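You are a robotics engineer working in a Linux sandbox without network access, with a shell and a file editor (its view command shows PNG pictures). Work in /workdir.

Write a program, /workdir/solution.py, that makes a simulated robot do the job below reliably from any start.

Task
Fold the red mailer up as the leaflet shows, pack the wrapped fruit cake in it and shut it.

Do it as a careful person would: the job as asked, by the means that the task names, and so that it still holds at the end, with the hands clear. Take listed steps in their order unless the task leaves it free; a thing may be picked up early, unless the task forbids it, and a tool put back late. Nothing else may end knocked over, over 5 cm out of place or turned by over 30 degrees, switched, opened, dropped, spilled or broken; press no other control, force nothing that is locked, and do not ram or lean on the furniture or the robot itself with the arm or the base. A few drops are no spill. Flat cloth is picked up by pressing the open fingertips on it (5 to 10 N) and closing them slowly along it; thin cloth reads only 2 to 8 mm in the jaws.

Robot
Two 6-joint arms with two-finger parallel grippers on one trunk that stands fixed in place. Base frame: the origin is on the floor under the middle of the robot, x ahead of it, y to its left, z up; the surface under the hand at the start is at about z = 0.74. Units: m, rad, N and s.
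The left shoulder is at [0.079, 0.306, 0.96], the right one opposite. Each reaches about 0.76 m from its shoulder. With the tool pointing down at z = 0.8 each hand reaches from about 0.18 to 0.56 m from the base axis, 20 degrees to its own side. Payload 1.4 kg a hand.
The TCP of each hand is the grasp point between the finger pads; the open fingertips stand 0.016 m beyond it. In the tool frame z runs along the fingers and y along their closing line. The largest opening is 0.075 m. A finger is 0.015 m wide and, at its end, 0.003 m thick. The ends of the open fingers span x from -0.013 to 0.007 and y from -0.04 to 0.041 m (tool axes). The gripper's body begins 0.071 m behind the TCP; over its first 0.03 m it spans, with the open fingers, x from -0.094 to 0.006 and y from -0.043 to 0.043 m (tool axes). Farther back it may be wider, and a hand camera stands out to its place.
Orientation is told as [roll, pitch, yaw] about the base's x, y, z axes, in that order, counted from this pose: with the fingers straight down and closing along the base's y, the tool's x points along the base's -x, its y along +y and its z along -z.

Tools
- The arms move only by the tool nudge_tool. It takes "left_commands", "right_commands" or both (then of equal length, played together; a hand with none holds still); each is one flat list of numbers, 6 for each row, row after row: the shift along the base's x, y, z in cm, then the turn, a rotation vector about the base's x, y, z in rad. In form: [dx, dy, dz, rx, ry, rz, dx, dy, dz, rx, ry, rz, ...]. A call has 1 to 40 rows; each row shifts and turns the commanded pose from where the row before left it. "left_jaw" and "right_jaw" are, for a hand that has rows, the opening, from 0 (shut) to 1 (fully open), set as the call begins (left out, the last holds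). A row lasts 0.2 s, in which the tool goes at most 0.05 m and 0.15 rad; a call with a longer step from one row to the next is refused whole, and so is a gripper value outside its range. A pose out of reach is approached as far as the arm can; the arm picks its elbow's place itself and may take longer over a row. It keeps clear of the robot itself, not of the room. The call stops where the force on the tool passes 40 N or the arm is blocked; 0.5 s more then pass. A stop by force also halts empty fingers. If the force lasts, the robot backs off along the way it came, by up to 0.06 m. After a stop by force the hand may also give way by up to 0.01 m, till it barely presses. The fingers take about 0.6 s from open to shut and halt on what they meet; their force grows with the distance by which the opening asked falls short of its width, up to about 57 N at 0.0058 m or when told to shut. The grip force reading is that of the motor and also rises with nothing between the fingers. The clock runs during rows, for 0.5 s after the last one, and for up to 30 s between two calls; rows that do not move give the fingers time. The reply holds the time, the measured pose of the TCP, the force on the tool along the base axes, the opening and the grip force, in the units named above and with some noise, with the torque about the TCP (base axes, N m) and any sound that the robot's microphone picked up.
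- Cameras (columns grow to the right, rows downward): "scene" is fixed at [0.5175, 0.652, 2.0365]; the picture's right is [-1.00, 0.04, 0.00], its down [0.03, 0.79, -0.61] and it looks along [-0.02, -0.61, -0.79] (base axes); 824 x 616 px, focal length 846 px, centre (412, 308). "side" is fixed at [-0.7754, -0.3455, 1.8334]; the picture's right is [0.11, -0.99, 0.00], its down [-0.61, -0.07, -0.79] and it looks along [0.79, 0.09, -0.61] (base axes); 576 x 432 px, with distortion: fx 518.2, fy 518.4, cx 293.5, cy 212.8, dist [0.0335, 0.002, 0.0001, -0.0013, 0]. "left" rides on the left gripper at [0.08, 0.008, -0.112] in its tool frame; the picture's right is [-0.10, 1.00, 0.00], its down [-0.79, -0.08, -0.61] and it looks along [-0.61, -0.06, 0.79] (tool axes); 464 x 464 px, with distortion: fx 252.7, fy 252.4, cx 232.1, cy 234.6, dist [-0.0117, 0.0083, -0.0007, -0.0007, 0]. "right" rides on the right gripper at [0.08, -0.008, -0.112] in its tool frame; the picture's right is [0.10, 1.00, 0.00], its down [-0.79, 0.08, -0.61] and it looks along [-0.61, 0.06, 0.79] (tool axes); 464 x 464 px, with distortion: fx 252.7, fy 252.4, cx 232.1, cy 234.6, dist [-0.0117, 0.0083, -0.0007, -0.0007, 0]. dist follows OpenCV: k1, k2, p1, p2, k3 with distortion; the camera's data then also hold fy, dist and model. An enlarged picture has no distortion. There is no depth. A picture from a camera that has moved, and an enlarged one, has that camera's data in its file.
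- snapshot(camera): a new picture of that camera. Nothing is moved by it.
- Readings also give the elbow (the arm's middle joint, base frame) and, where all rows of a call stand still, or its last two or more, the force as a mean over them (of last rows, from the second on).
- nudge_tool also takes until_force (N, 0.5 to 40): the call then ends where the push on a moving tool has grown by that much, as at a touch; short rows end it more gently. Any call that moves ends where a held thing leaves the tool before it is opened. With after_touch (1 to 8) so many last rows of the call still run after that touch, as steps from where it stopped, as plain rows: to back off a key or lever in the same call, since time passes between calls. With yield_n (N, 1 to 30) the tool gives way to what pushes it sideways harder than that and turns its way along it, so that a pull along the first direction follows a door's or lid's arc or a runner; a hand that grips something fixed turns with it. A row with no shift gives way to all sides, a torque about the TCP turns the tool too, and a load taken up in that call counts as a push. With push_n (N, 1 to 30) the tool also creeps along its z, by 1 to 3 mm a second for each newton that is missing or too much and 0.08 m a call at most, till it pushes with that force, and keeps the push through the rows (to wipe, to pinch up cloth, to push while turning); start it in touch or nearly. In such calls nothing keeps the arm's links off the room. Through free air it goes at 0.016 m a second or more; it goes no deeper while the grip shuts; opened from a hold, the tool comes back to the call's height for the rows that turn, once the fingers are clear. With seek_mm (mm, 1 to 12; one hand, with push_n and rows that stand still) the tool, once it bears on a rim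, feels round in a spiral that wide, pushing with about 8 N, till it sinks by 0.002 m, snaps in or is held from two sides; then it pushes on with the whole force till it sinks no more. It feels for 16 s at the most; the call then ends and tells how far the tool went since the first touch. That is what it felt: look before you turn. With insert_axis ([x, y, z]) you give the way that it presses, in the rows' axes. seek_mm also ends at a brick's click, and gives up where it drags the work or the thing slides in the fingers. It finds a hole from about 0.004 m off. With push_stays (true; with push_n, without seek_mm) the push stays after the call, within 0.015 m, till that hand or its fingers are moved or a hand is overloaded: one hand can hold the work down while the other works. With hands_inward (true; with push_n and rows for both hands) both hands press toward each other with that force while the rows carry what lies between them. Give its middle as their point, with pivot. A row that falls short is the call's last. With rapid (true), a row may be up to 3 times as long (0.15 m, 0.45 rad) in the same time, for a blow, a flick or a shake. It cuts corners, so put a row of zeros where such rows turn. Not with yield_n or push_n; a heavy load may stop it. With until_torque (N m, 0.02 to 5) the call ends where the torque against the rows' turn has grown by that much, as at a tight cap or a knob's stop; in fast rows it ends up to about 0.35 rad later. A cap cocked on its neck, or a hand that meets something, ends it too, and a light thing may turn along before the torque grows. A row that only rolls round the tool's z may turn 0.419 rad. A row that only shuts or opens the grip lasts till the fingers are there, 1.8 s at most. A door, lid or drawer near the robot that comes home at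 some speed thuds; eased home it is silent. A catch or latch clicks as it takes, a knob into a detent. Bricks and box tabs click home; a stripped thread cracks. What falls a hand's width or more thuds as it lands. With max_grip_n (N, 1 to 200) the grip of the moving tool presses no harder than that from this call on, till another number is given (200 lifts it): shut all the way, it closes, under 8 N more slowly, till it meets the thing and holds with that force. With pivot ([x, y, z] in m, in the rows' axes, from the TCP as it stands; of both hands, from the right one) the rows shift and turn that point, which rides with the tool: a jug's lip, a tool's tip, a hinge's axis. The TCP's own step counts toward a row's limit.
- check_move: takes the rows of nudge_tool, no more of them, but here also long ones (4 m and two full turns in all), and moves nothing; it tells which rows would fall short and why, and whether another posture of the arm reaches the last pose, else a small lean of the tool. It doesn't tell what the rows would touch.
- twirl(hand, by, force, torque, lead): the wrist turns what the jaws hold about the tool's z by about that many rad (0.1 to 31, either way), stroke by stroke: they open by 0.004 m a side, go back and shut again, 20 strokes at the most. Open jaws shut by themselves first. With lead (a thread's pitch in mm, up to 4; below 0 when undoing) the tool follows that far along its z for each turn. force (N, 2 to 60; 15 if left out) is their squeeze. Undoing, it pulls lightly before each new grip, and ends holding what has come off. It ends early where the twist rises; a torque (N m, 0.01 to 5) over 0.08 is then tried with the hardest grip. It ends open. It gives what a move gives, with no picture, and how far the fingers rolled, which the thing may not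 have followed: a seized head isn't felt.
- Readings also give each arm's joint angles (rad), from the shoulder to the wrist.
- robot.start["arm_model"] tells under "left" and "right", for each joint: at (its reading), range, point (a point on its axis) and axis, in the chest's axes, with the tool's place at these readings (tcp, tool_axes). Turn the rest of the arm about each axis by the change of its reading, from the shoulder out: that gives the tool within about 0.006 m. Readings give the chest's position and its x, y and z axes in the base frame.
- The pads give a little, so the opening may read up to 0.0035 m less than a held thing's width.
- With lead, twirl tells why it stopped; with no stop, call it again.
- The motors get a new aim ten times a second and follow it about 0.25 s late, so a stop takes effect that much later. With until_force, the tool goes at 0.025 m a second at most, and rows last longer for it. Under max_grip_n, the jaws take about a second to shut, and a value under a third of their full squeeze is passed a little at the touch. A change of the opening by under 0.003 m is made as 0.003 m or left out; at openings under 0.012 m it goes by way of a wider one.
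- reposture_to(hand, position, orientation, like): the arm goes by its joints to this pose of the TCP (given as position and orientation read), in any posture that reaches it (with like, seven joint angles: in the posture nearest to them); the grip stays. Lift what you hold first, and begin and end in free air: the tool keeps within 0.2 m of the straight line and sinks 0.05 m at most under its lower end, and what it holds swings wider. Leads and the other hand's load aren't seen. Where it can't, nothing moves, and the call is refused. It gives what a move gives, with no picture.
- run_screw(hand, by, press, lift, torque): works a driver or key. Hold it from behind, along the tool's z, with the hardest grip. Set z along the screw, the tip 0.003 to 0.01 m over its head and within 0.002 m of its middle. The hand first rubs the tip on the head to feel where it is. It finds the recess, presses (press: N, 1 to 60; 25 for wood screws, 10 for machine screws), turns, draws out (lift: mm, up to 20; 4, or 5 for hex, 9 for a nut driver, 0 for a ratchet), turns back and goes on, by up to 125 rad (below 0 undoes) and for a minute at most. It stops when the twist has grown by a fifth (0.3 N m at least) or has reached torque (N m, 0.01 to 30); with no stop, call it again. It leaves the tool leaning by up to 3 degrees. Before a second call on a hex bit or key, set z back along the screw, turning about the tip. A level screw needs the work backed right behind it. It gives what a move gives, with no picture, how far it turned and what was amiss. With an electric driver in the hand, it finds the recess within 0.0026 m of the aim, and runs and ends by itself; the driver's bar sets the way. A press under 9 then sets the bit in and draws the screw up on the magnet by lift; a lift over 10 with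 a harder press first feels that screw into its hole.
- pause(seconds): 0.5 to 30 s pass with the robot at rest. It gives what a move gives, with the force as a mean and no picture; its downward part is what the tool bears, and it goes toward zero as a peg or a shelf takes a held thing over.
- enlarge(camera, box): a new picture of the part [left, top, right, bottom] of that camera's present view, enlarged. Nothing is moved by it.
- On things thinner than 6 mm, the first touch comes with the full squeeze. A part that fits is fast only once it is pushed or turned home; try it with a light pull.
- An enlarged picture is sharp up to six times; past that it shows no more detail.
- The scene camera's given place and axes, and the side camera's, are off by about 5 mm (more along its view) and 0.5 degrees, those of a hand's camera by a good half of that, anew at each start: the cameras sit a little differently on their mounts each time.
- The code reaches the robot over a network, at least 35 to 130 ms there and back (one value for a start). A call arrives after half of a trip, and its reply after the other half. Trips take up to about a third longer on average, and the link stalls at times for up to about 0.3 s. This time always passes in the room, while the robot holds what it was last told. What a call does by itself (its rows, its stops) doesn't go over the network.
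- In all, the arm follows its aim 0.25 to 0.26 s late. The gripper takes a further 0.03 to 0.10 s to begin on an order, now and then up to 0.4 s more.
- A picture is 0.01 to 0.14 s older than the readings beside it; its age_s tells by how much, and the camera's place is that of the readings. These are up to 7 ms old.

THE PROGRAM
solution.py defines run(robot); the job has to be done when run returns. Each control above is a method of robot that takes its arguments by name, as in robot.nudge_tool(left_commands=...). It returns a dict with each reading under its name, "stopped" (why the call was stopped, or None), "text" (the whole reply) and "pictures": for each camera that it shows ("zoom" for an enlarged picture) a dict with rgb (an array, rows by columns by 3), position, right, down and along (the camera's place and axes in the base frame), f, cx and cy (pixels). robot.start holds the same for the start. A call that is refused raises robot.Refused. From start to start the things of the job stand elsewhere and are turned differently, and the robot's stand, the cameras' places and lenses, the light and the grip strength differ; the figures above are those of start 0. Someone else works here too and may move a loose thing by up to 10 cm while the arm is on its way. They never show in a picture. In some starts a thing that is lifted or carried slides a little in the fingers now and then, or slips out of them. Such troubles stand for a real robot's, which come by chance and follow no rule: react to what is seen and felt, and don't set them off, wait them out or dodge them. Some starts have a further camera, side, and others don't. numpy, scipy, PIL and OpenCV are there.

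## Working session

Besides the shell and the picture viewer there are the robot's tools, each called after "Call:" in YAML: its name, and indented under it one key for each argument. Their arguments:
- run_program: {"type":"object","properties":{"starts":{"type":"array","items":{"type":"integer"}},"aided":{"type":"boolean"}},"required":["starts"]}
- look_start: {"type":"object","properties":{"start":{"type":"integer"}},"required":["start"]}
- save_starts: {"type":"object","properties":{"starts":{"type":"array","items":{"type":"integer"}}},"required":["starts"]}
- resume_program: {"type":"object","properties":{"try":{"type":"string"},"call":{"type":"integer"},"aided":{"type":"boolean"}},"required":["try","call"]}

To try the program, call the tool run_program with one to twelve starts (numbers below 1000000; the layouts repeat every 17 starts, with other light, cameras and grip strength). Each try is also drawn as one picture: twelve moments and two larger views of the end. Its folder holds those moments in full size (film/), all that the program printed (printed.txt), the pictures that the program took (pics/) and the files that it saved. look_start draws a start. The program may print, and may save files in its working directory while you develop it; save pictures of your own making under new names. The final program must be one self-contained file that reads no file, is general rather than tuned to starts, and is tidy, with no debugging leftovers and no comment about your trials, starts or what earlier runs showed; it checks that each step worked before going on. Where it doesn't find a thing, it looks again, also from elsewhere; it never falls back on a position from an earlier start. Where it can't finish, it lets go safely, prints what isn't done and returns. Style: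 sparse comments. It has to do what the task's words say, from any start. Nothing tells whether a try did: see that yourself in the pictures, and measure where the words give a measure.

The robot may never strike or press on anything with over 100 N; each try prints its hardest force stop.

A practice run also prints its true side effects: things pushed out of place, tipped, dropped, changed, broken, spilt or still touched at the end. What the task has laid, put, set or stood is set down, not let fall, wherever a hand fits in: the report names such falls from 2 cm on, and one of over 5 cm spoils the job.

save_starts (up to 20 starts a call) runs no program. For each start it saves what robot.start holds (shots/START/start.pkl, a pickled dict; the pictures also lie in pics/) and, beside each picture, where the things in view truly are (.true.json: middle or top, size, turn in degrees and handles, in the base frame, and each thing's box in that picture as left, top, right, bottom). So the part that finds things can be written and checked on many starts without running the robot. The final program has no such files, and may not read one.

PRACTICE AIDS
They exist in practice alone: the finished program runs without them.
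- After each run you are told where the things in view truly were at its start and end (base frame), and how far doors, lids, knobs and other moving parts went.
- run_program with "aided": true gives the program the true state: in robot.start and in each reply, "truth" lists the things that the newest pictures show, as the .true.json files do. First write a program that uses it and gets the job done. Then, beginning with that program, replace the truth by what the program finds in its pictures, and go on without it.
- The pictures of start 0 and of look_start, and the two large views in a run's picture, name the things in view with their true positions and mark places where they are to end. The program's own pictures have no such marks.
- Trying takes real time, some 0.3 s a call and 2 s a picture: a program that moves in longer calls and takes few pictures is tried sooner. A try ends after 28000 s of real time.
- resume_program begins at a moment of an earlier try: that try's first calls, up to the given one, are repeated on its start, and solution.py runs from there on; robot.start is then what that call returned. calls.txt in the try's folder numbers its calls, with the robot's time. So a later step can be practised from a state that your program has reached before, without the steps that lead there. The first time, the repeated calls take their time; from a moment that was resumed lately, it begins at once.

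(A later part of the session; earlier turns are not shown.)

```bash
cd /workdir; cat f2.py p3.py
```

```text
def ready(side, wide=False):
    """A pose clear of the mailer at every stage, from which the camera sees it."""
    if wide:
        return at(side, 25, 215, 275), hand(side, 90, 40, 112)
    return at(side, 25, 178, 275), hand(side, 90, 26, 120)


def before(side):
    """A pose from which the camera sees the mailer from the robot's side."""
    return at(side, -60, 150, 200), hand(side, 165, 14, 150)


def behind(side):
    """A pose from which the camera sees the front ears against the table."""
    return at(side, 115, 195, 275), hand(side, 62, 32, 125)


def stand_aside(rig, side):
    point, R = at(side, 370, 380, TABLE + 310), hand(side, 180, 25, 180)
    rig.go(side, ((point - rig.origin) @ rig.axes, rig.axes.T @ R))


BOOM, SHELF = np.array([100, 0, -127]), 205
DRAG_SPOTS = symmetric([(0, 75), (0, 140), (0, 208), (93, 70), (93, 133), (184, 0.1), (184, 70), (195, 120)])


def drag_hold(rig, side, track):
    """Tool axes with which a fingertip can follow a track, or None. It trails, since tip first it would dig in."""
    way = unit(track[-1] - track[0] + 0.01 * X)
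    for lean in (0, 14, 28, 38):
        R = turn(np.cross(Z, way), 12) @ hand(side, 150, lean, 150)
        if R[:, 2] @ way < 0.08 and (track + R @ BOOM)[:, 0].min() > SHELF and rig.reaches(side, *((point, R) for point in track)):
            return R
    return None


def drag(rig, room, route):
    """Slides the flat card along as much of a route as two fingertips far apart can follow."""
    rig.set_frame(BASE)
    for count in range(len(route), 1, -1):
        tracks = [level(track, CARD) for track in placed(DRAG_SPOTS, route[:count]).swapaxes(0, 1)
                  if room.depth(track).min() > 25 and room.clear(track).min() > 95 and track[:, 0].min() > 305]
        left, right = ([(track, R) for track in tracks if (R := drag_hold(rig, s, track)) is not None] for s in SIDES)
        pairs = [(a, b) for a in left for b in right if (a[0] - b[0])[:, 1].min() > 170]
        if pairs:
            break
    else:
        raise Trouble('the fingers find no hold on the flat mailer')
    holds = dict(zip(SIDES, max(pairs, key=lambda pair: np.linalg.norm(pair[0][0][0] - pair[1][0][0]))))
    rig.move({s: [(track[0] + 170 * Z, R), (track[0] + 50 * Z, R)] for s, (track, R) in holds.items()}, jaws=0)
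    for s, (track, R) in holds.items():
        press(rig, s, track[0], R, 12)
    rig.move({s: [(np.r_[point[:2], rig.aim[s][0][2]], R, 5.5 * unit(way) - 12 * Z) for point, way in zip(track[1:], np.diff(track, axis=0))]
              for s, (track, R) in holds.items()}, step=15, hold=2, tag='dragged')
    rig.move({s: [(point, R, -8 * Z), (point + 8 * Z, R), (point + 170 * Z, R)] for s, (point, R, _) in rig.aim.items()})
    return route[count - 1]


def moved(point, R, pose, start):
    """A hand's pose in the frame of a thing at its start, once it has gone with the thing to another pose."""
    spin = turn(Z, pose[2] - start[2])
    return np.r_[(pose - start)[:2], 0] @ turn(Z, start[2]) + spin @ point, spin @ R


def carry(rig, route):
    """Slides the mailer along a route by its standing front wall."""
    side = LEFT if route[:, 1].mean() > -10 else RIGHT
    stand_aside(rig, -side)
    grip, R = take_front(rig, side, 40, 10)
    rig.go(side, *[moved(grip, R, pose, route[0]) for pose in route[1:]], step=15, hold=2, tag='carried')
    let_go(rig, side)
    return route[-1]


CAKE_GRASPS = [(along * heading(end) + 20 * Z, hand(LEFT, end, lean, end))
               for along, lean in ((0, 26), (0, 36), (0, 44), (22, 44)) for end in (0, 180)]
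CAKE_WEIGHT = 3.5 * Z


def over(grasp, height):
    point, R = grasp
    return point + height * (Z - R[:, 2] * (0.5, 0.5, 0)), R


def grasps(sides, poses):
    """Ways to the cake, in its frame: a hand, and a path that begins where the camera has a last look."""
    return [(side, [over(pose, 45), pose]) for side in sides for pose in poses]


def bearings(rig):
    """For each hand, the nearer first: the quadrant of its shoulder in the cake's frame, the way to it, and a pose to look from."""
    for side in sorted(SIDES, key=lambda s: np.linalg.norm(rig.arms[s].points[0] - rig.origin)):
        shoulder = (rig.arms[side].points[0] - rig.origin) @ rig.axes * (1, 1, 0)
        signs = np.r_[np.sign(shoulder[:2]), 1]
        toward, back = unit(shoulder - signs * (50, 0, 0)), max(np.linalg.norm(shoulder) - 615, 70)
        yield side, signs, toward, (back * toward + (55 + back / 3) * Z, leaning(toward, 38))


def leaning(toward, lean):
    azimuth = np.degrees(np.arctan2(toward[1], toward[0]))
    return hand(LEFT, azimuth, lean, azimuth)


def draws(rig):
    """Ways to grip a far cake by its near end and to draw it nearer."""
    for along, lean in ((45, 44), (50, 50), (58, 55)):
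        for side, signs, toward, looking in bearings(rig):
            point, R = signs * (along, 0, lean / 2), leaning(signs * X, lean)
            lifted = [(point + way * toward + 9 * Z, R, CAKE_WEIGHT / 2) for way in (8, 80)]
            yield side, [looking, (point, R), *lifted, (point + 80 * toward + 2 * Z, R)]


def draw_cake(rig, side, path):
    rig.go(side, over(path[0], 35))
    grip_cake(rig, side, path[0])
    rig.go(side, *path[1:], step=8, hold=1, carrying=True, tag='drawn')
    leave_cake(rig, side)


def rakes(rig):
    """Ways for the shut fingers to rake the cake's near end round; at full stretch they only just hook its far edge."""
    for along, across, lean in RAKES:
        for side, signs, toward, looking in bearings(rig):
            start, R = signs * (along, -across, 31), leaning(toward, lean)
            yield side, [looking, (start + 22 * Z + 4 * toward, R), (start, R), (start + signs * (0, 8, 0), R, -2 * Z),
                         (start + signs * (-8, 80, 0), R, -2 * Z)]


def shoves(rig):
    """Ways for the shut fingers to shove the end of a crosswise cake round, until it can be raked."""
    for lean in (46, 55):
        for side, signs, toward, looking in bearings(rig):
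            points = signs * [(100, 10, 36), (98, 7, 0), (78, 7, 0), (58, 28, 0), (30, 50, 0), (42, 66, 4)] + (lean - 28) * Z
            if abs(toward[1]) > 0.6:
                yield side, [looking, *((point, leaning(toward, lean)) for point in points)]


def rake_cake(rig, side, path):
    rig.go(side, over(path[0], 20), jaws=0)
    rig.go(side, *path, step=8, hold=1, tag='raked')
    rig.go(side, (path[-1][0] + 20 * Z, None), over(path[-1][:2], 110))


RAKES = (42, 45, 45), (50, 45, 50), (56, 43, 55), (60, 39, 58), (62, 36, 60)
FETCHES = (draws, draw_cake), (rakes, rake_cake), (shoves, rake_cake)


def grip_cake(rig, side, grasp):
    rig.go(side, grasp, step=15, hold=1)
    rig.grip(side, 0, 5, hold=8)
    if not 30 < rig.opening(side) < 66:
        raise Trouble('the cake is not in the fingers')


def leave_cake(rig, side, opening=JAWS):
    rig.grip(side, opening, hold=3)
    rig.go(side, over(rig.aim[side][:2], 90), tag='left cake')


def shift_cake(rig, side, grasp, cake, goal):
    """Carries the gripped cake just over the table toward a goal, or as near to it as the arm can."""
    change, pulls = goal - cake, np.outer(range(0, 101, 10), np.r_[unit(rig.arms[side].points[0, :2] - goal[:2]), 0])

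    def within_reach(pose):
        return next((near for near in pose + pulls if rig.reaches(side, over(moved(*grasp, near, cake), 12))), None)

    ways = []
    for angle in (change[2] + 90) % 180 - 90 + np.array([0, 180, -180]):
        poses = (within_reach(cake + share * np.r_[change[:2], angle]) for share in np.linspace(0, 1, 13)[1:])
        ways.append([cake, *takewhile(lambda pose: pose is not None, poses)])
    way = max(ways, key=lambda poses: len(poses) - np.linalg.norm((poses[-1] - goal)[:2]) / 50)
    path = [moved(*grasp, pose, cake) for pose in way]
    rig.go(side, *[(point + 12 * Z, R, CAKE_WEIGHT) for point, R in path], step=15, carrying=True, tag='shifted')
    rig.go(side, path[-1], step=5, hold=1, carrying=True)
    leave_cake(rig, side)
    return way[-1]


def lay_cake(rig, side):
    """Carries the gripped cake round the lid, over the side wall and down on the mailer's floor."""
    grip, R, _ = rig.aim[side]
    down = turn(Y, -11) @ hand(side, 90, np.degrees(np.arccos(-R[2, 2])))
    spot, out = np.array([5, 0, CARD + 25.5]), max(side * grip[1], 250)
    way = [(grip + 15 * Z, R), (at(side, max(grip[0] - 60, 100), out, 35), R), (at(side, 40, 245, 35), R),
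           (at(side, -15, 205, 112), turn(Z, side * 12) @ down), (spot + (-14, 0, 84), down)]
    rig.go(side, *[(*pose, CAKE_WEIGHT) for pose in way], step=22, hold=1, carrying=True, tag='over')
    rig.go(side, (spot + (-3, 0, 20), down, CAKE_WEIGHT), step=15, carrying=True, tag='in')
    rig.go(side, (spot, down), step=6, hold=1, carrying=True, tag='down')
    rig.grip(side, 64, hold=3)
    rig.go(side, (spot + (-16, 0, 110), down), tag='out')


CELL = 4.0
CORNER = np.array([120, -700])
MAP = np.stack(np.meshgrid(np.arange(CORNER[0], 1000, CELL), np.arange(CORNER[1], 700, CELL), TABLE, indexing='ij'), -1)[:, :, 0]


def table_votes(views, pose, cake):
    """For each cell of MAP, how many pictures show the table there and how many show something else."""
    yes, no = np.zeros((2, *MAP.shape[:2]))
    ring = laid(level(spaced(AROUND_BLANK), 0), pose)
    for view in views:
        rgb = view.colours()
        r, g, b = shares(rgb)
        hidden = view.hidden | (cv2.dilate(view.draw([view.project(laid(face, cake)) for face in CAKE]), None, iterations=12) > 0)
        traits = [np.where(hidden, np.nan, trait) for trait in ((r - b) / 0.045, (2 * g - r - b) / 0.05, np.log(rgb.sum(2) + 20) / 1.1)]
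        usual = np.array([sample(trait, view.project(ring)) for trait in traits])
        if np.isfinite(usual[0]).mean() < 0.3:
            continue
        pixels = view.project(MAP)
        odd = np.max([np.abs(sample(trait, pixels) - mean) for trait, mean in zip(traits, np.nanpercentile(usual, 40, 1))], 0)
        yes += odd < 1
        no += odd > 1
    return yes, no


def placed(points, poses):
    """Points (x, y) of a thing at many poses at once."""
    poses, points = np.atleast_2d(poses), np.array(points, float)
    spots = (poses[:, :1] + 1j * poses[:, 1:2]) + np.exp(1j * np.radians(poses[:, 2:])) * (points[:, 0] + 1j * points[:, 1])
    return np.stack([spots.real, spots.imag], -1)


def grid(*ranges):
    return np.stack(np.meshgrid(*[np.arange(*r, dtype=float) for r in ranges]), -1).reshape(-1, len(ranges))


def area(outlines):
    mask = np.zeros(MAP.shape[:2], np.uint8)
    for outline in outlines:
        cv2.fillPoly(mask, [np.int32((outline - CORNER)[:, ::-1] / CELL + 0.5)], 1)
    return mask > 0


def clearance(mask):
    """A function that tells how far points lie outside the masked cells."""
    field = (ndimage.distance_transform_edt(~mask) - ndimage.distance_transform_edt(mask)) * CELL
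    return lambda points: ndimage.map_coordinates(field, np.moveaxis(points - CORNER, -1, 0) / CELL, order=1, mode='nearest')


def short(values, wanted):
    return np.maximum(wanted - values, 0)


OUTLINE = spaced(symmetric([(-124, 105), (-106, 161), (-63, 171), (-56, 238), (56, 238), (63, 171), (177, 150), (218, 150),
                            (244, 95), (299, 85)]), 50)
CAKE_OUTLINE = symmetric([(-75, 28), (0, 28), (75, 28)])
ELBOW_ROOM = symmetric([(-150, 310), (-80, 365), (0, 385), (90, 385), (160, 350)])
LOW_HANDS = spaced(symmetric([(-150, 200), (-50, 325), (20, 325), (40, 265), (160, 280), (160, 200), (120, 140)]), 50)
TRAY = symmetric([(-65, 112), (70, 150)])
PLACES = grid((350, 435, 3), (-159, 110, 3), (-30, 31, 2))


class Room:
    """The table's near edge, the things that stand about, and the best places to work between them."""

    def __init__(self, yes, no, pose, cake):
        known = clearance(area([*placed(OUTLINE, pose), *placed(CAKE_OUTLINE, cake)]))(MAP[..., :2])
        table = ndimage.binary_opening((yes > 0.5 * no) & (known > 6), iterations=2)
        other = (yes <= 0.5 * no) & (no > 0) & (known > 14)
        self.find_edge(table & (MAP[..., 0] > 180), other)
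        self.clear = clearance(ndimage.binary_opening(other & (self.depth(MAP[..., :2]) > 10), iterations=3))
        self.home = PLACES[self.work_cost(PLACES).argmin()]
        self.near = LEFT if self.home[1] > -30 else RIGHT
        self.costs = {'edge': self.edge_cost, 'flat': self.work_cost, 'work': self.work_cost, 'pack': self.pack_cost}
        self.goals = {stage: PLACES[cost(PLACES).argmin()] for stage, cost in self.costs.items()}

    def find_edge(self, table, other):
        """The line with most of the table's border on it and no table before it."""
        inside, border, found = MAP[table, :2], MAP[table & ndimage.binary_dilation(other), :2], []
        for angle in np.arange(-60, 60, 0.5):
            along = np.sort(inside @ heading(angle)[:2])
            depths = border @ heading(angle)[:2]
            for offset in np.arange(along[0], along[len(along) // 100], 2):
                near = np.abs(depths - offset) < 4
                found.append((near.sum() - np.searchsorted(along, offset - 6) / 3, angle, depths[near].mean() - 2 if near.any() else offset))
        _, self.angle, self.offset = max(found)
        self.edge = LEFT if self.angle < 0 else RIGHT

    def depth(self, points):
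        """How far points lie inside the table's edge."""
        return points @ heading(self.angle)[:2] - self.offset

    def crowding(self, points, poses, wanted=25):
        return (short(self.clear(placed(points, poses)), wanted) ** 2).sum(1) / 150

    def edge_cost(self, poses):
        """A corner of the front wall has to jut over the table's edge."""
        corner = placed([(-124, self.edge * 78)], poses)[:, 0]
        misses = ((self.depth(corner) + 29) / 5, (corner[:, 0] - 298) / 12, (poses[:, 2] - 0.6 * self.angle) / 5, poses[:, 1] / 150)
        return np.square(misses).sum(0) + self.crowding(OUTLINE, poses)

    def work_cost(self, poses):
        """The arms need room and an easy reach, and the table has to bear the floor."""
        x, y, yaw = poses.T
        jutting = short(self.depth(placed([(-61, self.edge * 108)], poses)[:, 0]), 0)
        misses = (x - 392) / 14, yaw / 4, short(-np.abs(y), -45) / 30, y / 100, jutting / 5
        return np.square(misses).sum(0) + self.crowding([*ELBOW_ROOM, (250, self.edge * 290), (300, 90), (300, -90)], poses)

    def pack_cost(self, poses):
        """The cake's way round the lid has to stay over the table, since it may slip."""
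        points = [(x, self.edge * y) for x, y in ((40, 245), (-15, 205), (-61, 108), (-61, -108))]
        misses = np.c_[(poses - self.home) / (20, 20, 10), short(self.depth(placed(points, poses)), (45, 45, 0, 0)) / 5]
        return np.square(misses).sum(1) + self.crowding(points + TRAY, poses, 70)

    def suits(self, stage, pose):
        goal = self.goals[stage]
        now, best = self.costs[stage](np.array([pose, goal]))
        return now < best + 5 or stage != 'edge' and (np.abs(pose - goal) < (12, 12, 3)).all()

    def route(self, start, goal):
        """Poses from start to goal that keep the card away from the things around."""
        shares = np.linspace(0, 1, int(np.abs((goal - start) * (1, 1, 3)).max() / 25) + 2)[:, None]
        routes = [(start + shares * (goal - start) + np.sin(np.pi * shares) * (*bow, 0), bow) for bow in grid(*[(-60, 61, 15)] * 2)]
        return min(routes, key=lambda way: self.crowding(OUTLINE, way[0]).mean() + way[1] @ way[1] / 1000)[0]

    def needed(self, pose, stages):
        """Clearance from the ground that card and hands sweep on their way through these stages."""
        swept = []
        for stage, goal in stages.items():
            swept += [*placed({'work': LOW_HANDS, 'pack': TRAY}.get(stage, OUTLINE), self.route(pose, goal))]
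            pose = goal
        return clearance(area(swept))

    def parking(self, cake, needed, later, shoulders):
        """The hand that is to pack the cake, and a pose for it out of the way that points at its shoulder."""
        spots, found = grid((440, 720, 8), (-450, 500, 8)), []
        for side, shoulder in shoulders.items():
            reach = (spots - shoulder[:2]) @ (1, 1j)
            poses = np.c_[spots, np.degrees(np.angle(reach))]
            now, then, edge = ((short(room(placed(CAKE_OUTLINE, poses)), 32) ** 2).sum(1) / 100 for room in (needed, later, self.depth))
            boom = ((placed([(-165, 0)], poses)[:, 0] - self.home[:2]) * (1, side) - (115, 190)).max(1)
            misses = (short(600, np.abs(reach)) / 22, short(632, np.abs(reach)), short(boom, 0) / 12,
                      short(side * (spots[:, 1] - self.home[1]), 60), short(needed(placed(CAKE_OUTLINE, poses)).min(1), 22) / 2)
            cost = (now + np.minimum(then, 7) + edge + np.square(misses).sum(0) + np.linalg.norm(spots - cake[:2], axis=1) / 100
                    + self.crowding(CAKE_OUTLINE + symmetric([(-150, 40), (0, 70)]), poses, 40)
                    + self.crowding([(20, side * 350), (150, side * 350)], self.home) + short(side * cake[1], -40) / 15)
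            found.append((cost.min(), side, poses[cost.argmin()]))
        return min(found)[1:]
```

```bash
cd /workdir; cat p1.py p2.py p4.py
```

```text
def spaced(outline, step=7.0):
    corners = np.array(outline, float)
    return np.vstack([np.linspace(a, b, int(np.linalg.norm(b - a) / step) + 1, endpoint=False)
                      for a, b in zip(corners, np.roll(corners, -1, 0))])


def level(points, height):
    return np.c_[points, np.full(len(points), height)]


def clockwise(outline):
    return cv2.contourArea(np.float32(outline), True) < 0


def both_faces(outline):
    """Each face runs clockwise as seen from outside. The card's cut edges are left out: they are not red."""
    points = spaced(outline if clockwise(outline) else outline[::-1])
    return level(points, CARD), level(points[::-1], 0)


FACES = {name: both_faces(panel[3]) for name, panel in PANELS.items()}


def mailer_faces(angles):
    faces = []
    for name, layers in FACES.items():
        R, t = placement(name, angles)
        faces += [layer @ R.T + t for layer in layers]
    return faces


def cake_slice(height, inset):
    x, y, corner = 75 - inset, 27.5 - inset, 4
    return level(spaced(symmetric([(-x, y - corner), (corner - x, y), (x - corner, y), (x, y - corner)]), 4), height)


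CAKE = [cake_slice(*layer) for layer in ((1, 3), (5, 0), (12, 0), (19, 0), (26, 0), (33, 0), (37.5, 4))]


def laid(points, pose):
    """Points of a thing that lies on the table at (x, y, yaw), in the base frame."""
    return points @ turn(Z, pose[2]).T + (pose[0], pose[1], TABLE)


def sample(image, pixels):
    """Bilinear lookup; NaN outside the picture."""
    return ndimage.map_coordinates(image, [pixels[..., 1], pixels[..., 0]], order=1, cval=np.nan)


def shares(rgb):
    return cv2.split(rgb / (rgb.sum(2, keepdims=True) + 20))


def cast(rgb):
    """The tint that camera and light give to the grey table."""
    pixels, tint = rgb[:400:8, ::8].reshape(-1, 3), np.ones(3, np.float32)
    tints = pixels[pixels.sum(1) > 200] / pixels[pixels.sum(1) > 200].mean(1, keepdims=True)
    for width in (0.15, 0.07):
        tint = np.median(np.vstack([tint, tints[np.abs(tints - tint).max(1) < width]]), 0)
    return tint


class View:
    """A hand camera's picture, sorted by colour at twice its size."""

    def __init__(self, picture, arm, opening):
        self.arm, self.joints = arm, arm.joints_of(picture)
        self.focal = 2 * np.array([picture['f'], picture.get('fy', picture['f'])])
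        self.centre = 2 * np.array([picture['cx'], picture['cy']]) + SHIFT
        self.lens = picture.get('dist', [0] * 5)
        self.picture = picture['rgb']
        self.place()
        rgb = self.colours()
        r, g, b = shares(rgb)
        dark = (rgb.max(2) < 90) & (np.abs(r - b) < 0.09) & (r > b - 0.01) & (g < r + 0.02)
        red, self.fingers = r - 2 * g + b > 0.2, self.gripper(opening)
        self.hidden = self.fingers | (cv2.dilate(cv2.erode(np.uint8(dark), None, iterations=3), None, iterations=6) > 0)
        r, g, b = shares(rgb / cast(rgb))
        burnt = rgb[..., :2].min(2) > 235
        cake = (g - b > np.where(burnt, 0.025, 0.06)) & (r - g < 1.3 * (g - b)) & (r - b < 0.26)
        green = cake & (g > r) & ~burnt
        self.masks = {'mailer': red, 'beside': ~red, 'cake': cake, 'green': green, 'cream': cake & ~green | burnt}
        self.fields = {}

    def colours(self):
        return cv2.resize(cv2.GaussianBlur(self.picture.astype(np.float32), (0, 0), 0.6), None, fx=2, fy=2)

    def place(self):
        self.position, self.axes = self.arm.camera(self.joints)

    def project(self, points):
        local = (points - self.position) @ self.axes
        x, y = np.moveaxis(np.clip(local[..., :2] / np.maximum(local[..., 2:], 5), -2, 2), -1, 0)
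        k1, k2, p1, p2, _ = self.lens
        square = x * x + y * y
        gain = 1 + k1 * square + k2 * square ** 2 + 2 * (p1 * y + p2 * x)
        return np.stack([x * gain + p2 * square, y * gain + p1 * square], -1) * self.focal + self.centre

    def vote(self, colour, points):
        """1 for points that fall on a colour, -1 beside it, 0 out of sight."""
        votes = np.pad(np.where(self.hidden, 0, 2 * self.masks[colour].astype(np.int8) - 1), 1)
        pixels = np.clip(self.project(points) + 1.5, 0, len(votes) - 1).astype(int)
        return votes[pixels[..., 1], pixels[..., 0]]

    def draw(self, outlines):
        mask = np.zeros(2 * np.array(self.picture.shape[:2]), np.uint8)
        for pixels in outlines:
            cv2.fillPoly(mask, [np.int32(pixels * 16)], 1, shift=4)
        return mask

    def gripper(self, opening):
        tip, R = self.arm.pose(self.joints)
        finger = np.array([(6, 0, 0), (6, 3, 0), (-6, 3, 0), (-6, 0, 0), (6, 0, -78), (6, 32, -78), (-50, 32, -61), (-95, 0, -63)])
        body = np.array([(x, y, z) for x in (-94, 10) for y in (-72, 72) for z in (-74, -141)])
        parts = [(finger + (0, opening / 2, 0)) * (1, s, 1) for s in SIDES] + [body]
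        hulls = [cv2.convexHull(np.float32(self.project(tip + part @ R.T)))[:, 0] for part in parts]
        return cv2.dilate(self.draw(hulls), None, iterations=16) > 0

    def distance(self, thing):
        """Signed distance to the thing's edge in the picture, NaN where a gripper hides it."""
        if thing not in self.fields:
            inside = cv2.morphologyEx(self.masks[thing].astype(np.uint8), cv2.MORPH_CLOSE, np.ones((7, 7)))
            inside = ndimage.binary_fill_holes(cv2.morphologyEx(inside, cv2.MORPH_OPEN, np.ones((3, 3))))
            hidden = self.hidden if thing == 'mailer' else self.fingers
            away = [cv2.distanceTransform(np.uint8(~part | hidden), cv2.DIST_L2, 5) for part in (inside, ~inside)]
            field = np.clip(np.where(inside, 0.5 - away[1], away[0] - 0.5), -200, 200)
            self.fields = {thing: np.where(hidden, np.nan, cv2.GaussianBlur(field, (0, 0), 1))}
        return self.fields[thing]

    def contour(self, faces):
        """Which points lie on the common silhouette of the faces that are turned to the camera."""
        outlines = [self.project(face) for face in faces]
        shown = np.concatenate([[not clockwise(pixels)] * len(pixels) for pixels in outlines])
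        filled = cv2.morphologyEx(self.draw(p for p in outlines if not clockwise(p)), cv2.MORPH_CLOSE, np.ones((7, 7)))
        return shown & (sample(cv2.erode(filled, None).astype(np.float32), np.vstack(outlines)) < 0.6)

    def mismatch(self, thing, faces):
        """Pixels where the picture and the faces clearly disagree, and pixels where both show the thing."""
        field, drawn = self.distance(thing), self.draw([self.project(face) for face in faces])
        near, core = cv2.dilate(drawn, None, iterations=40) > 0, cv2.erode(drawn, None, iterations=6) > 0
        extra = near & (cv2.dilate(drawn, None, iterations=6) == 0) & (field < -3)
        return extra.sum() + (core & (field > 5)).sum(), (core & (field < 0)).sum()


def fit(views, thing, shape, guess, spread, scales=(24, 16, 10, 6, 4, 3, 2, 1.5, 1.5)):
    """Moves a shape's parameters until its silhouettes lie on the thing's edges; also tells how many points do."""
    x, spread = np.array(guess, float), np.array(spread, float)
    for scale in scales:
        faces = shape(x)
        rims = [view.contour(faces) for view in views]

        def errors(values):
            points = np.vstack(shape(values))
            return np.concatenate([sample(v.distance(thing), v.project(points[rim])) for v, rim in zip(views, rims)])

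        for _ in range(2):
            error = errors(x)
            slopes = np.array([(errors(x + 0.02 * step) - error) / 0.02 for step in np.diag(spread)]).T
            seen = np.isfinite(slopes).all(1)
            error, slopes = error[seen], slopes[seen]
            weighted = slopes.T / (scale ** 2 + error ** 2) / 8
            x -= spread * np.linalg.solve(weighted @ slopes + np.eye(len(x)), weighted @ error + (x - guess) / spread)
    return x, int((np.abs(error) < 3).sum()), len(error)


BLANK = mailer_faces({})
AROUND_BLANK = symmetric([(-150, 60), (-150, 130), (-115, 190), (-85, 215), (-40, 265), (40, 265), (85, 215), (125, 185),
                          (200, 175), (255, 130), (315, 100), (325, 30)])


def dots(faces):
    """Some points well inside the faces."""
    return np.vstack([0.7 * face[::8] + 0.3 * face.mean(0) for face in faces[::2]])


BLANK_PATTERN = [('mailer', dots(BLANK)), ('beside', level(spaced(AROUND_BLANK, 40), 0))]


def search(views, pattern, centre, reach, steps):
    """The pose around a centre at which the points of a pattern best fall on their colours, and its score."""
    xs, ys, yaws = (c + np.arange(-r, r + 1, s) for c, r, s in zip(centre, reach, steps))
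    spots = level(np.stack(np.meshgrid(xs, ys), -1).reshape(-1, 2), TABLE)
    found = []
    for yaw in yaws:
        scores = np.min([sum(view.vote(colour, spots[:, None] + points @ turn(Z, yaw).T).mean(1) for view in views)
                         for colour, points in pattern], 0)
        found.append((scores.max(), (*spots[scores.argmax(), :2], yaw)))
    score, pose = max(found)
    return np.array(pose, float), score


def sight_blank(view, pose):
    """Where the camera truly stands in the frame of the flat card, or None."""
    def placed(x):
        return turn(Z, pose[2]) @ rot(np.radians(x[3:])), np.r_[pose[:2], TABLE] + x[:3]

    def shape(x):
        R, t = placed(x)
        return [face @ R.T + t for face in BLANK]

    x, good, count = fit([view], 'mailer', shape, np.zeros(6), [25, 25, 15, 4, 4, 4])
    wrong, right = view.mismatch('mailer', shape(x))
    sight_blank.info = good, count, wrong, right
    if good < max(100, 0.7 * count) or wrong > 0.02 * right:
        return None
    R, t = placed(x)
    return (view.position - t) @ R, R.T @ view.axes


def fingertip_pixels(view):
    """Where the ends of the open fingers should show."""
    tip, R = view.arm.pose(view.joints)
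    return view.project(tip + np.array([(5.5, s * 39, 0) for s in SIDES]) @ R.T)


def find_fingertips(views, half=44):
    """Where they do show: the topmost points that stay dark in all pictures."""
    bright = np.max([view.colours().max(2) for view in views], 0)
    tips = []
    for u, v in fingertip_pixels(views[0]).astype(int) - half:
        window = bright[v:v + 2 * half, u:u + 2 * half]
        labels = ndimage.label(window < np.percentile(window, [3, 50]).mean())[0]
        rows, columns = np.nonzero(labels == np.bincount(labels[-1], labels[-1] > 0).argmax())
        top = rows < rows.min() + 6
        tips.append((u + columns[top].mean(), v + rows[top].mean() - 3.5))
    return np.array(tips)


def calibrate(arms, sightings, fingertips, poses):
    """Fits the arms' errors and the card's poses to the sightings and to the fingertips' pixels."""
    count = 2 * len(ARM_ERRORS)

    def errors(x, tolerance):
        for arm, values in zip(arms, x[:count].reshape(2, -1)):
            arm.correct(values)
        found = []
        for view, place, axes, index in sightings:
            pose, ray = x[count:].reshape(-1, 3)[index], axes @ (0, -0.39, 0.92)
            sight = -ray * place[2] / ray[2]
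            view.place()
            R = view.axes @ axes.T
            found.append(np.r_[(view.position + R @ sight * (0.992 + view.arm.depth) - laid(place + sight, pose)) / 1.1,
                               np.degrees(rotvec(R @ turn(Z, -pose[2]))) / 0.25])
        for view, pixels in fingertips:
            view.place()
            found.append((fingertip_pixels(view) - pixels).ravel() / 1.2)
        return np.concatenate([x[:count]] + [e / (1 + e @ e / 30) ** tolerance for e in found])

    x = np.concatenate([arm.errors for arm in arms] + list(poses))
    for tolerance in (0.25, 0.5):
        x = least_squares(errors, x, ftol=1e-3, max_nfev=20, args=(tolerance,)).x
    calibrate.left = errors(x, 0)[count:]
    return x[count:].reshape(-1, 3)


def cake_dots(xs):
    return np.array([(x, y, 37) for x in xs for y in (-16, -5, 5, 16)], float)


CAKE_PATTERN = [('cream', cake_dots((-60, -45))), ('green', cake_dots((-13, 13))), ('cream', cake_dots((45, 60)))]
ROCKED = {'floor': 30, 'back': 30}


def aligned(pose, other):
    """The cake's pose with its ends named as in another."""
    return np.r_[pose[:2], other[2] + (pose[2] - other[2] + 90) % 180 - 90]


def find_cake(views, centre, reach):
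    """The pose of the cake on the table within reach of a centre, or None; near views count most."""
    def shape(x):
        return [laid(face, x) for face in CAKE]

    found = []
    for view in views:
        guess, score = search([view], CAKE_PATTERN, centre, (*reach, 90), (11, 11, 15))
        if score > 0.3:
            pose, good, count = fit([view], 'cake', shape, guess, (15, 15, 10))
            wrong, right = view.mismatch('cake', shape(pose))
            if count > 45 and (good > 0.6 * count or wrong < 0.15 * right):
                found.append((right, pose))
    if not found:
        return None
    best = max(found, key=lambda one: one[0])[1]
    weights, poses = zip(*((weight, aligned(pose, best)) for weight, pose in found if np.linalg.norm((pose - best)[:2]) < 40))
    return np.average(poses, 0, weights)


def fit_mailer(views, pose, angles, loose):
    """The mailer's pose and folds nearest to a guess, after the share of its pixels that they do not explain."""
    def shape(x):
        return [laid(face, x) for face in mailer_faces(dict(zip(PANELS, x[3:])))]

    spread = [10, 10, 5, *(20 if name in loose else 0.01 if name == 'floor' else 3 for name in PANELS)]
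    x = fit(views, 'mailer', shape, [*pose, *(angles[name] for name in PANELS)], spread)[0]
    wrong, right = np.sum([view.mismatch('mailer', shape(x)) for view in views], 0)
    found = dict(zip(PANELS, x[3:]))
    return wrong / (wrong + right + 1), x[:3], {**found, 'back': max(found['back'], found['floor'])}


def find_mailer(views, pose, angles, outcome, reach=130):
    """Fits the folds that a step should have left, unless those before it fit clearly better; searches if neither does."""
    def fitted(start):
        found = fit_mailer(views, start, {**angles, **outcome}, outcome)
        for possible, changes in ((outcome, {}), (angles['back'] < 50 < angles['front'], ROCKED)):
            if possible and found[0] > 0.001:
                rival = fit_mailer(views, start, {**angles, **changes}, [*outcome, *changes])
                found = rival if rival[0] < 0.9 * found[0] - 0.001 else found
        return found

    angles = {**angles, 'floor': 0}
    found = fitted(pose)
    if found[0] > 0.03:
        pattern = [('mailer', dots(mailer_faces({**angles, **outcome})))]
        found = min(found, fitted(search(views, pattern, pose, (reach, reach, 40), (13, 13, 8))[0]), key=lambda one: one[0])
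    return found


OVERVIEW = [{LEFT: ((390, 300, 320), (195, 30, 195)), RIGHT: ((360, -170, 320), (180, 22, 180))},
            {LEFT: ((360, 130, 320), (180, 22, 180)), RIGHT: ((410, -220, 320), (170, 38, 170))}]
AROUND = {LEFT: [(199, 25, 149), (111, 35, 111), (89, 35, 159), (67, 35, 137)],
          RIGHT: [(177, 22, 177), (199, 35, 129), (243, 35, 173), (89, 35, 159)]}
CLOSE = [((0, 190, 150), (170, 8, 90)), ((-10, 70, 120), (180, 24, 180)), ((-30, 30, 150), (90, 0, 90)), ((-20, 90, 130), (90, 28, 100)),
         ((-20, 20, 170), (235, 14, 130)), ((50, 110, 150), (215, 42, 115)), ((110, 90, 130), (150, 35, 125))]


class Eyes:
    """Takes the hand cameras' pictures, and calibrates the arms on the flat card."""

    def __init__(self, robot, rig):
        self.robot, self.rig = robot, rig
        self.views, self.sightings, self.fingertips, self.poses = [], [], [], []

    def view(self, side):
        picture = self.robot.snapshot(camera=NAME[side])['pictures'][NAME[side]]
        return View(picture, self.rig.arms[side], self.rig.opening(side))

    def views_from(self, poses):
        self.rig.move({side: [pose] for side, pose in poses.items()}, hold=2)
        for side in poses:
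            self.rig.trim(side)
        return [self.view(side) for side in poses]

    def sight(self, views):
        """Calibrates anew with these pictures of the flat card, and tells how many showed it well."""
        pose, before = self.poses[-1], len(self.sightings)
        for view in views:
            found = sight_blank(view, pose) or sight_blank(view, search([view], BLANK_PATTERN, pose, (150, 150, 16), (15, 15, 4))[0])
            self.sightings += [(view, *found, len(self.poses) - 1)] if found else []
        self.poses = list(calibrate(list(self.rig.arms.values()), self.sightings, self.fingertips, self.poses))
        for view in self.views:
            view.place()
        self.rig.aim_here()
        return len(self.sightings) - before

    def facing(self, side, target, R, height=295):
        """A pose over the free middle of the table from which the camera has the target in its open field."""
        eye, sight = R @ self.rig.arms[side].eye, R @ (-0.24, 0, 0.97)
        x, y, _ = np.r_[target[:2], 0] + sight * (height + eye[2]) / sight[2] - eye
        return at(side, np.clip(x, 300, 450), np.clip(side * y, -110, 260), height), R

    def circle(self, target):
        """Pictures of a spot on the table from all around."""
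        rig, views = self.rig, []
        rig.set_frame(BASE)
        for side in SIDES[::-1]:
            stand_aside(rig, -side)
            for axes in AROUND[side]:
                pose = self.facing(side, target, hand(side, *axes))
                views += self.views_from({side: pose}) if rig.reaches(side, pose) else []
        return views

    def overview(self):
        self.rig.set_frame(BASE)
        return [view for poses in OVERVIEW for view in self.views_from({s: (point, hand(s, *axes)) for s, (point, axes) in poses.items()})]

    def spot_blank(self, views):
        guesses = [(*search([view], BLANK_PATTERN, (450, 0, 0), (250, 400, 180), (25, 25, 8)), view) for view in views]
        return next(([pose] for pose, _, view in sorted(guesses, key=lambda guess: -guess[1]) if sight_blank(view, pose)), [])

    def survey(self):
        """Looks over the table and finds the flat card."""
        rig = self.rig
        self.views = [View(self.robot.start['pictures'][NAME[s]], rig.arms[s], rig.opening(s)) for s in SIDES]
        rig.move({s: [((max(rig.aim[s][0][0], 345), rig.aim[s][0][1], 315), hand(s, 180, 24, 180))] for s in SIDES}, jaws=JAWS)
        self.views += self.overview()
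        self.poses = self.spot_blank(self.views) or self.spot_blank(self.circle((400, -100)))
        if not self.poses:
            raise Trouble('the flat mailer was not found')
        self.sight(self.views)
        self.views += self.circle(laid(50 * X, self.poses[0]))
        for arm in rig.arms.values():
            own = [view for view in self.views if view.arm is arm]
            self.fingertips.append((own[0], find_fingertips(own)))
        self.sight([view for view in self.views if all(view is not old[0] for old in self.sightings)])

    def study(self, pose, home):
        """Calibrates on the flat card in the postures that the work will need."""
        rig = self.rig
        rig.set_frame(home)
        views = self.views_from({s: ready(s) for s in SIDES})
        for side in SIDES:
            rig.go(-side, ready(-side, True))
            for point, axes in CLOSE:
                views += self.views_from({side: (at(side, *point), hand(side, *axes))})
            rig.go(side, ready(side, True))
        self.poses.append(pose)
        if self.sight(views) < len(views) / 2:
            raise Trouble('the flat mailer was not seen well enough')
```

```bash
cd /workdir; grep -n "leant" runs/08[0-9]*/log.txt runs/090*/log.txt | cut -c1-230 | head -50; cat col.py
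```

```text
runs/080_start24/log.txt:65:   swung r[20 -53 135] e[-3 -3 -4] F[-7 -1 -6] w2.3 box[37 -3 1]/62 ba=62 Lo=2 fr=47 <the left wrist leant on something, up to 4 N>
runs/085_start55/log.txt:68:   swung r[20 -53 136] e[-2 -3 -2] F[-8 -1 -7] w2.3 box[39 -3 3]/62 fr=46 ba=61 Lo=2 <the left wrist leant on something, up to 5 N>
runs/085_start65/log.txt:167:   down l[1 1 28] e[-4 1 0] F[-1 2 3] w55.2 cake[1 0 -90]/10 li=-2 <the left forearm leant on something, up to 5 N>
runs/090_start34/log.txt:48:   swung r[21 -54 136] e[-2 -4 -3] F[-7 -2 -5] w2.4 box[37 -1 2]/63 fr=45 ba=63 Lo=2 <the left wrist leant on something, up to 4 N>
runs/090_start34/log.txt:177:   in l[9 -6 56] e[7 -6 7] F[-1 1 -2] w55.1 cake[8 -5 90]/13 <the left forearm leant on something, up to 6 N>
runs/090_start34/log.txt:178:   down l[4 1 27] e[-1 1 -2] F[-4 1 1] w55.1 cake[2 2 90]/11 li=-2 <the left forearm leant on something, up to 9 N>
runs/090_start43/log.txt:48:   swung r[23 -53 136] e[0 -3 -3] F[0 0 -3] w2.4 box[39 -2 3]/62 fr=45 ba=62 Lo=2 <the left wrist leant on something, up to 5 N>
runs/090_start43/log.txt:195:   in l[12 -4 57] e[10 -4 8] F[-3 1 -2] w54.9 cake[11 -3 -89]/14 <the left forearm leant on something, up to 4 N>
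runs/090_start43/log.txt:196:   down l[4 2 27] e[-1 2 -2] F[-1 1 -3] w54.9 cake[1 3 -89]/11 li=-2 <the left forearm leant on something, up to 10 N>
runs/090_start53/log.txt:178:   in l[11 -2 54] e[9 -2 6] F[-2 0 -1] w55.0 cake[11 0 -90]/13 <the left forearm leant on something, up to 7 N>
runs/090_start53/log.txt:179:   down l[7 1 28] e[2 1 0] F[0 -1 -2] w55.0 box[12 -2 1]/0 cake[6 4 -89]/11 <the left forearm leant on something, up to 13 N>
runs/090_start99/log.txt:169:   in l[32 -3 69] e[30 -3 20] F[-2 0 0] w55.0 box[-1 1 1]/8 cake[34 0 -89]/19 li=6 <the left forearm leant on something, up to 12 N>
runs/090_start99/log.txt:170:   down l[29 -1 39] e[24 -1 10] F[1 0 2] w55.0 box[0 1 0]/14 cake[31 2 -89]/17 ba=88 li=-3 <the left forearm leant on something, up to 15 N>
runs/090_start99/log.txt:171:   TROUBLE None an arm fell short of its aim l[38 -1 43] e[0 0 0] F[0 0 -1] w64.0 box[0 1 0]/16 cake[37 2 -90]/16 li=-1 <left hand out of reach, approached as far as the arm can: row 1 (row 1: the arm 
runs/090_start99/log.txt:173:    <the left forearm leant on something, up to 5 N>
runs/090_start99/log.txt:174:    <the left forearm leant on something, up to 5 N>
runs/090_start99/log.txt:179:    <the left forearm leant on something, up to 5 N>
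"""clearances of the hand from the card; exec after k1"""
def hand_points(w=0.0):
    P=[]
    for z in np.r_[np.arange(16,-62,-3.0)]:
        t=np.interp(-z,[-16,10,48,62],[3,7,25,27]); x0=np.interp(-z,[-16,30,47],[-6,-50,-95])
        for x in np.linspace(x0,6,max(3,int((6-x0)/4))):
            for sg in (1,-1):
                for y in (w/2,w/2+t): P.append((x,sg*y,z))
    hy=max(43,w/2+30)
    for x in np.linspace(-94,6,21):
        for y in np.linspace(-hy,hy,19):
            for z in (-62,-72,-82): P.append((x,y,z))
    for z in np.arange(-82,-190,-6):
        for a in np.arange(0,6.28,0.25): P.append((-44+32*np.cos(a),32*np.sin(a),z))
    for x in np.arange(-15,100,5):
        for y in (-18,0,18) if x>65 else (-6,6):
            for z in (-97,-111,-125): P.append((x,y,z))
    return np.array(P)-(0,0,16)
BALL=np.array([v for v in np.random.RandomState(0).randn(160,3)]); BALL/=np.linalg.norm(BALL,axis=1)[:,None]
def wrist_points(side,p,R,orgs=((385,-50),(385,85))):
    o=[np.zeros((0,3))]
    for org in orgs:
        q=AR[side].solve(np.r_[org,740]+np.array(p,float),R)
        if q is None: continue
        P=AR[side].chain(q)[2]-np.r_[org,740]
        o+=[P[4]+52*BALL,P[3]+45*BALL,P[5]+40*BALL,P[3]*.75+P[2]*.25+38*BALL]
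    return np.vstack(o)
def sn(k): return k if isinstance(k,str) else 'RL'[k[1]>0]+' '+k[0]
def poly_dist(Q,poly):
    poly=np.array(poly,float); a=poly; b=np.roll(poly,-1,0); d=b-a
    t=np.clip(((Q[:,None]-a)*d).sum(2)/np.maximum((d*d).sum(1),1e-9),0,1); D=np.linalg.norm(Q[:,None]-a-t[...,None]*d,axis=2).min(1)
    cr=((a[:,1]>Q[:,None,1])!=(b[:,1]>Q[:,None,1]))&(Q[:,None,0]<a[:,0]+(Q[:,None,1]-a[:,1])*d[:,0]/np.where(d[:,1]==0,1e-9,d[:,1]))
    return np.where(cr.sum(1)%2==1,0,D)
def clear(point,R,angles,w=0,lim=10,org=(385,50),other=None,side=1):
    H=hand_points(w); W=H@R.T+point; o=[]
    V=wrist_points(side,point,R); W=np.vstack([W,V]); H=np.vstack([H,0*V-999])
    for k in PANELS:
        Q,t=placement(k,angles); L=(W-t)@Q; near=np.abs(L[:,2]-1.5)<lim+2
        if not near.any(): continue
        d=np.hypot(poly_dist(L[near,:2],PANELS[k][3]),np.maximum(np.abs(L[near,2]-1.5)-1.5,0)); i=d.argmin()
        if d[i]<lim:
            up=-H[near][d<d[i]+0.7,2]; o.append('%s %.0f@%d-%d'%(sn(k),d[i],up.min(),up.max()))
    if W[:,2].min()<lim: o.append('table %.0f@%d'%(W[:,2].min(),-H[W[:,2].argmin(),2]))
    B=W[H[:,0]>-900]+np.r_[org,0]; d=np.hypot(np.maximum(B[:,0]-170,0),np.maximum(np.abs(B[:,2]-100)-25,0)).min()
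    if d<lim+10: o.append('shelf %.0f'%d)
    if other is not None:
        from scipy.spatial import cKDTree
        d=cKDTree(hand_points(other[2] if len(other)>2 else 0)@other[1].T+other[0]).query(W)[0].min()
        if d<40: o.append('OTHER %.0f'%d)
    return '; '.join(o)
def reach(side,p,R): return worst(side,p,R)
from scipy.spatial import cKDTree
def card_cloud(angles,keys):
    P=[]
    for k in keys:
        poly=np.array(PANELS[k][3],float); lo,hi=poly.min(0),poly.max(0)
        G=np.stack(np.meshgrid(np.arange(lo[0],hi[0],3.),np.arange(lo[1],hi[1],3.)),-1).reshape(-1,2); G=G[poly_dist(G,poly)==0]
        E=np.vstack([np.linspace(a,b,int(np.linalg.norm(a-b)/2)+2) for a,b in zip(poly,np.roll(poly,-1,0))])
        G=np.vstack([G,E]); P.append(on(k,np.c_[G,np.full(len(G),1.5)],angles))
    return np.vstack(P)
def candidates(booms=range(45,271,15),leans=(0,12,24,34,44,54,62),step=20):
    return [(b,l,t) for b in booms for l in leans for t in (range(0,360,step) if l else [90])]
def best_path(side,way,w=0,cands=None,smooth=0.06,want=16,extra=None,free=22,wt=4):
    """way: list of (point, angles, target panels, other hand or None)"""
    C=cands or candidates(); RS=np.array([hand(side,*c) for c in C]); H=hand_points(w); H=H[np.r_[np.arange(0,len(H),4)]]; up=-H[:,2]
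    cost=[]
    for n,(p,angles,target,other) in enumerate(way):
        T=cKDTree(card_cloud(angles,[k for k in PANELS if k not in target])); T2=cKDTree(card_cloud(angles,target)) if target else None
        T3=cKDTree(hand_points(other[2] if len(other)>2 else 0)@other[1].T+other[0]) if other else None
        c=np.full(len(C),1e3)
        for i,R in enumerate(RS):
            W=H@R.T+p
            if W[up>8,2].min()<3: continue
            m=99
            for o,psi in POSES[::-1]:
                m=min(m,mp(side,p,R,o,psi))
                if m<5: break
            if m<5: continue
            need=np.minimum(want,4+up*0.25)
            v=max(0,(need-T.query(W,distance_upper_bound=30)[0]+1.5).max())**2/8+max(0,18-m)**2/30+max(0,(need-W[:,2]).max())**2/8
            if T2: v+=max(0,(np.minimum(want,wt+(up-free)*0.2)-T2.query(W,distance_upper_bound=30)[0]+1.5)[up>free].max())**2/6
            if T3: v+=max(0,30-T3.query(W,distance_upper_bound=40)[0].min())**2/30
            v+=max(0,20-np.hypot(np.maximum(W[:,0]+375-170,0),np.maximum(np.abs(W[:,2]-100)-25,0)).min())**2/10
            V=wrist_points(side,p,R)[::2]; v+=max(0,want-min(T.query(V,distance_upper_bound=30)[0].min(),T2.query(V,distance_upper_bound=30)[0].min() if T2 else 99))**2/8
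            c[i]=v+C[i][1]*0.004+(extra(n,R) if extra else 0)
        cost.append(c)
    q=Rotation.from_matrix(RS).as_quat(); D=(2*np.degrees(np.arccos(np.clip(np.abs(q@q.T),0,1)))*smooth)**2/3
    acc=cost[0]; back=[]
    for c in cost[1:]:
        S=acc[:,None]+D; back.append(S.argmin(0)); acc=S.min(0)+c
    i=acc.argmin(); out=[i]
    for b in back[::-1]: i=b[i]; out.append(i)
    out=out[::-1]
    for i,c,(p,angles,target,other) in zip(out,cost,way): print(np.round(p),C[i],'cost %.1f'%c[i],'reach',reach(side,p,RS[i]),clear(p,RS[i],angles,w,lim=14,other=other,side=side))
    return [C[i] for i in out]
```

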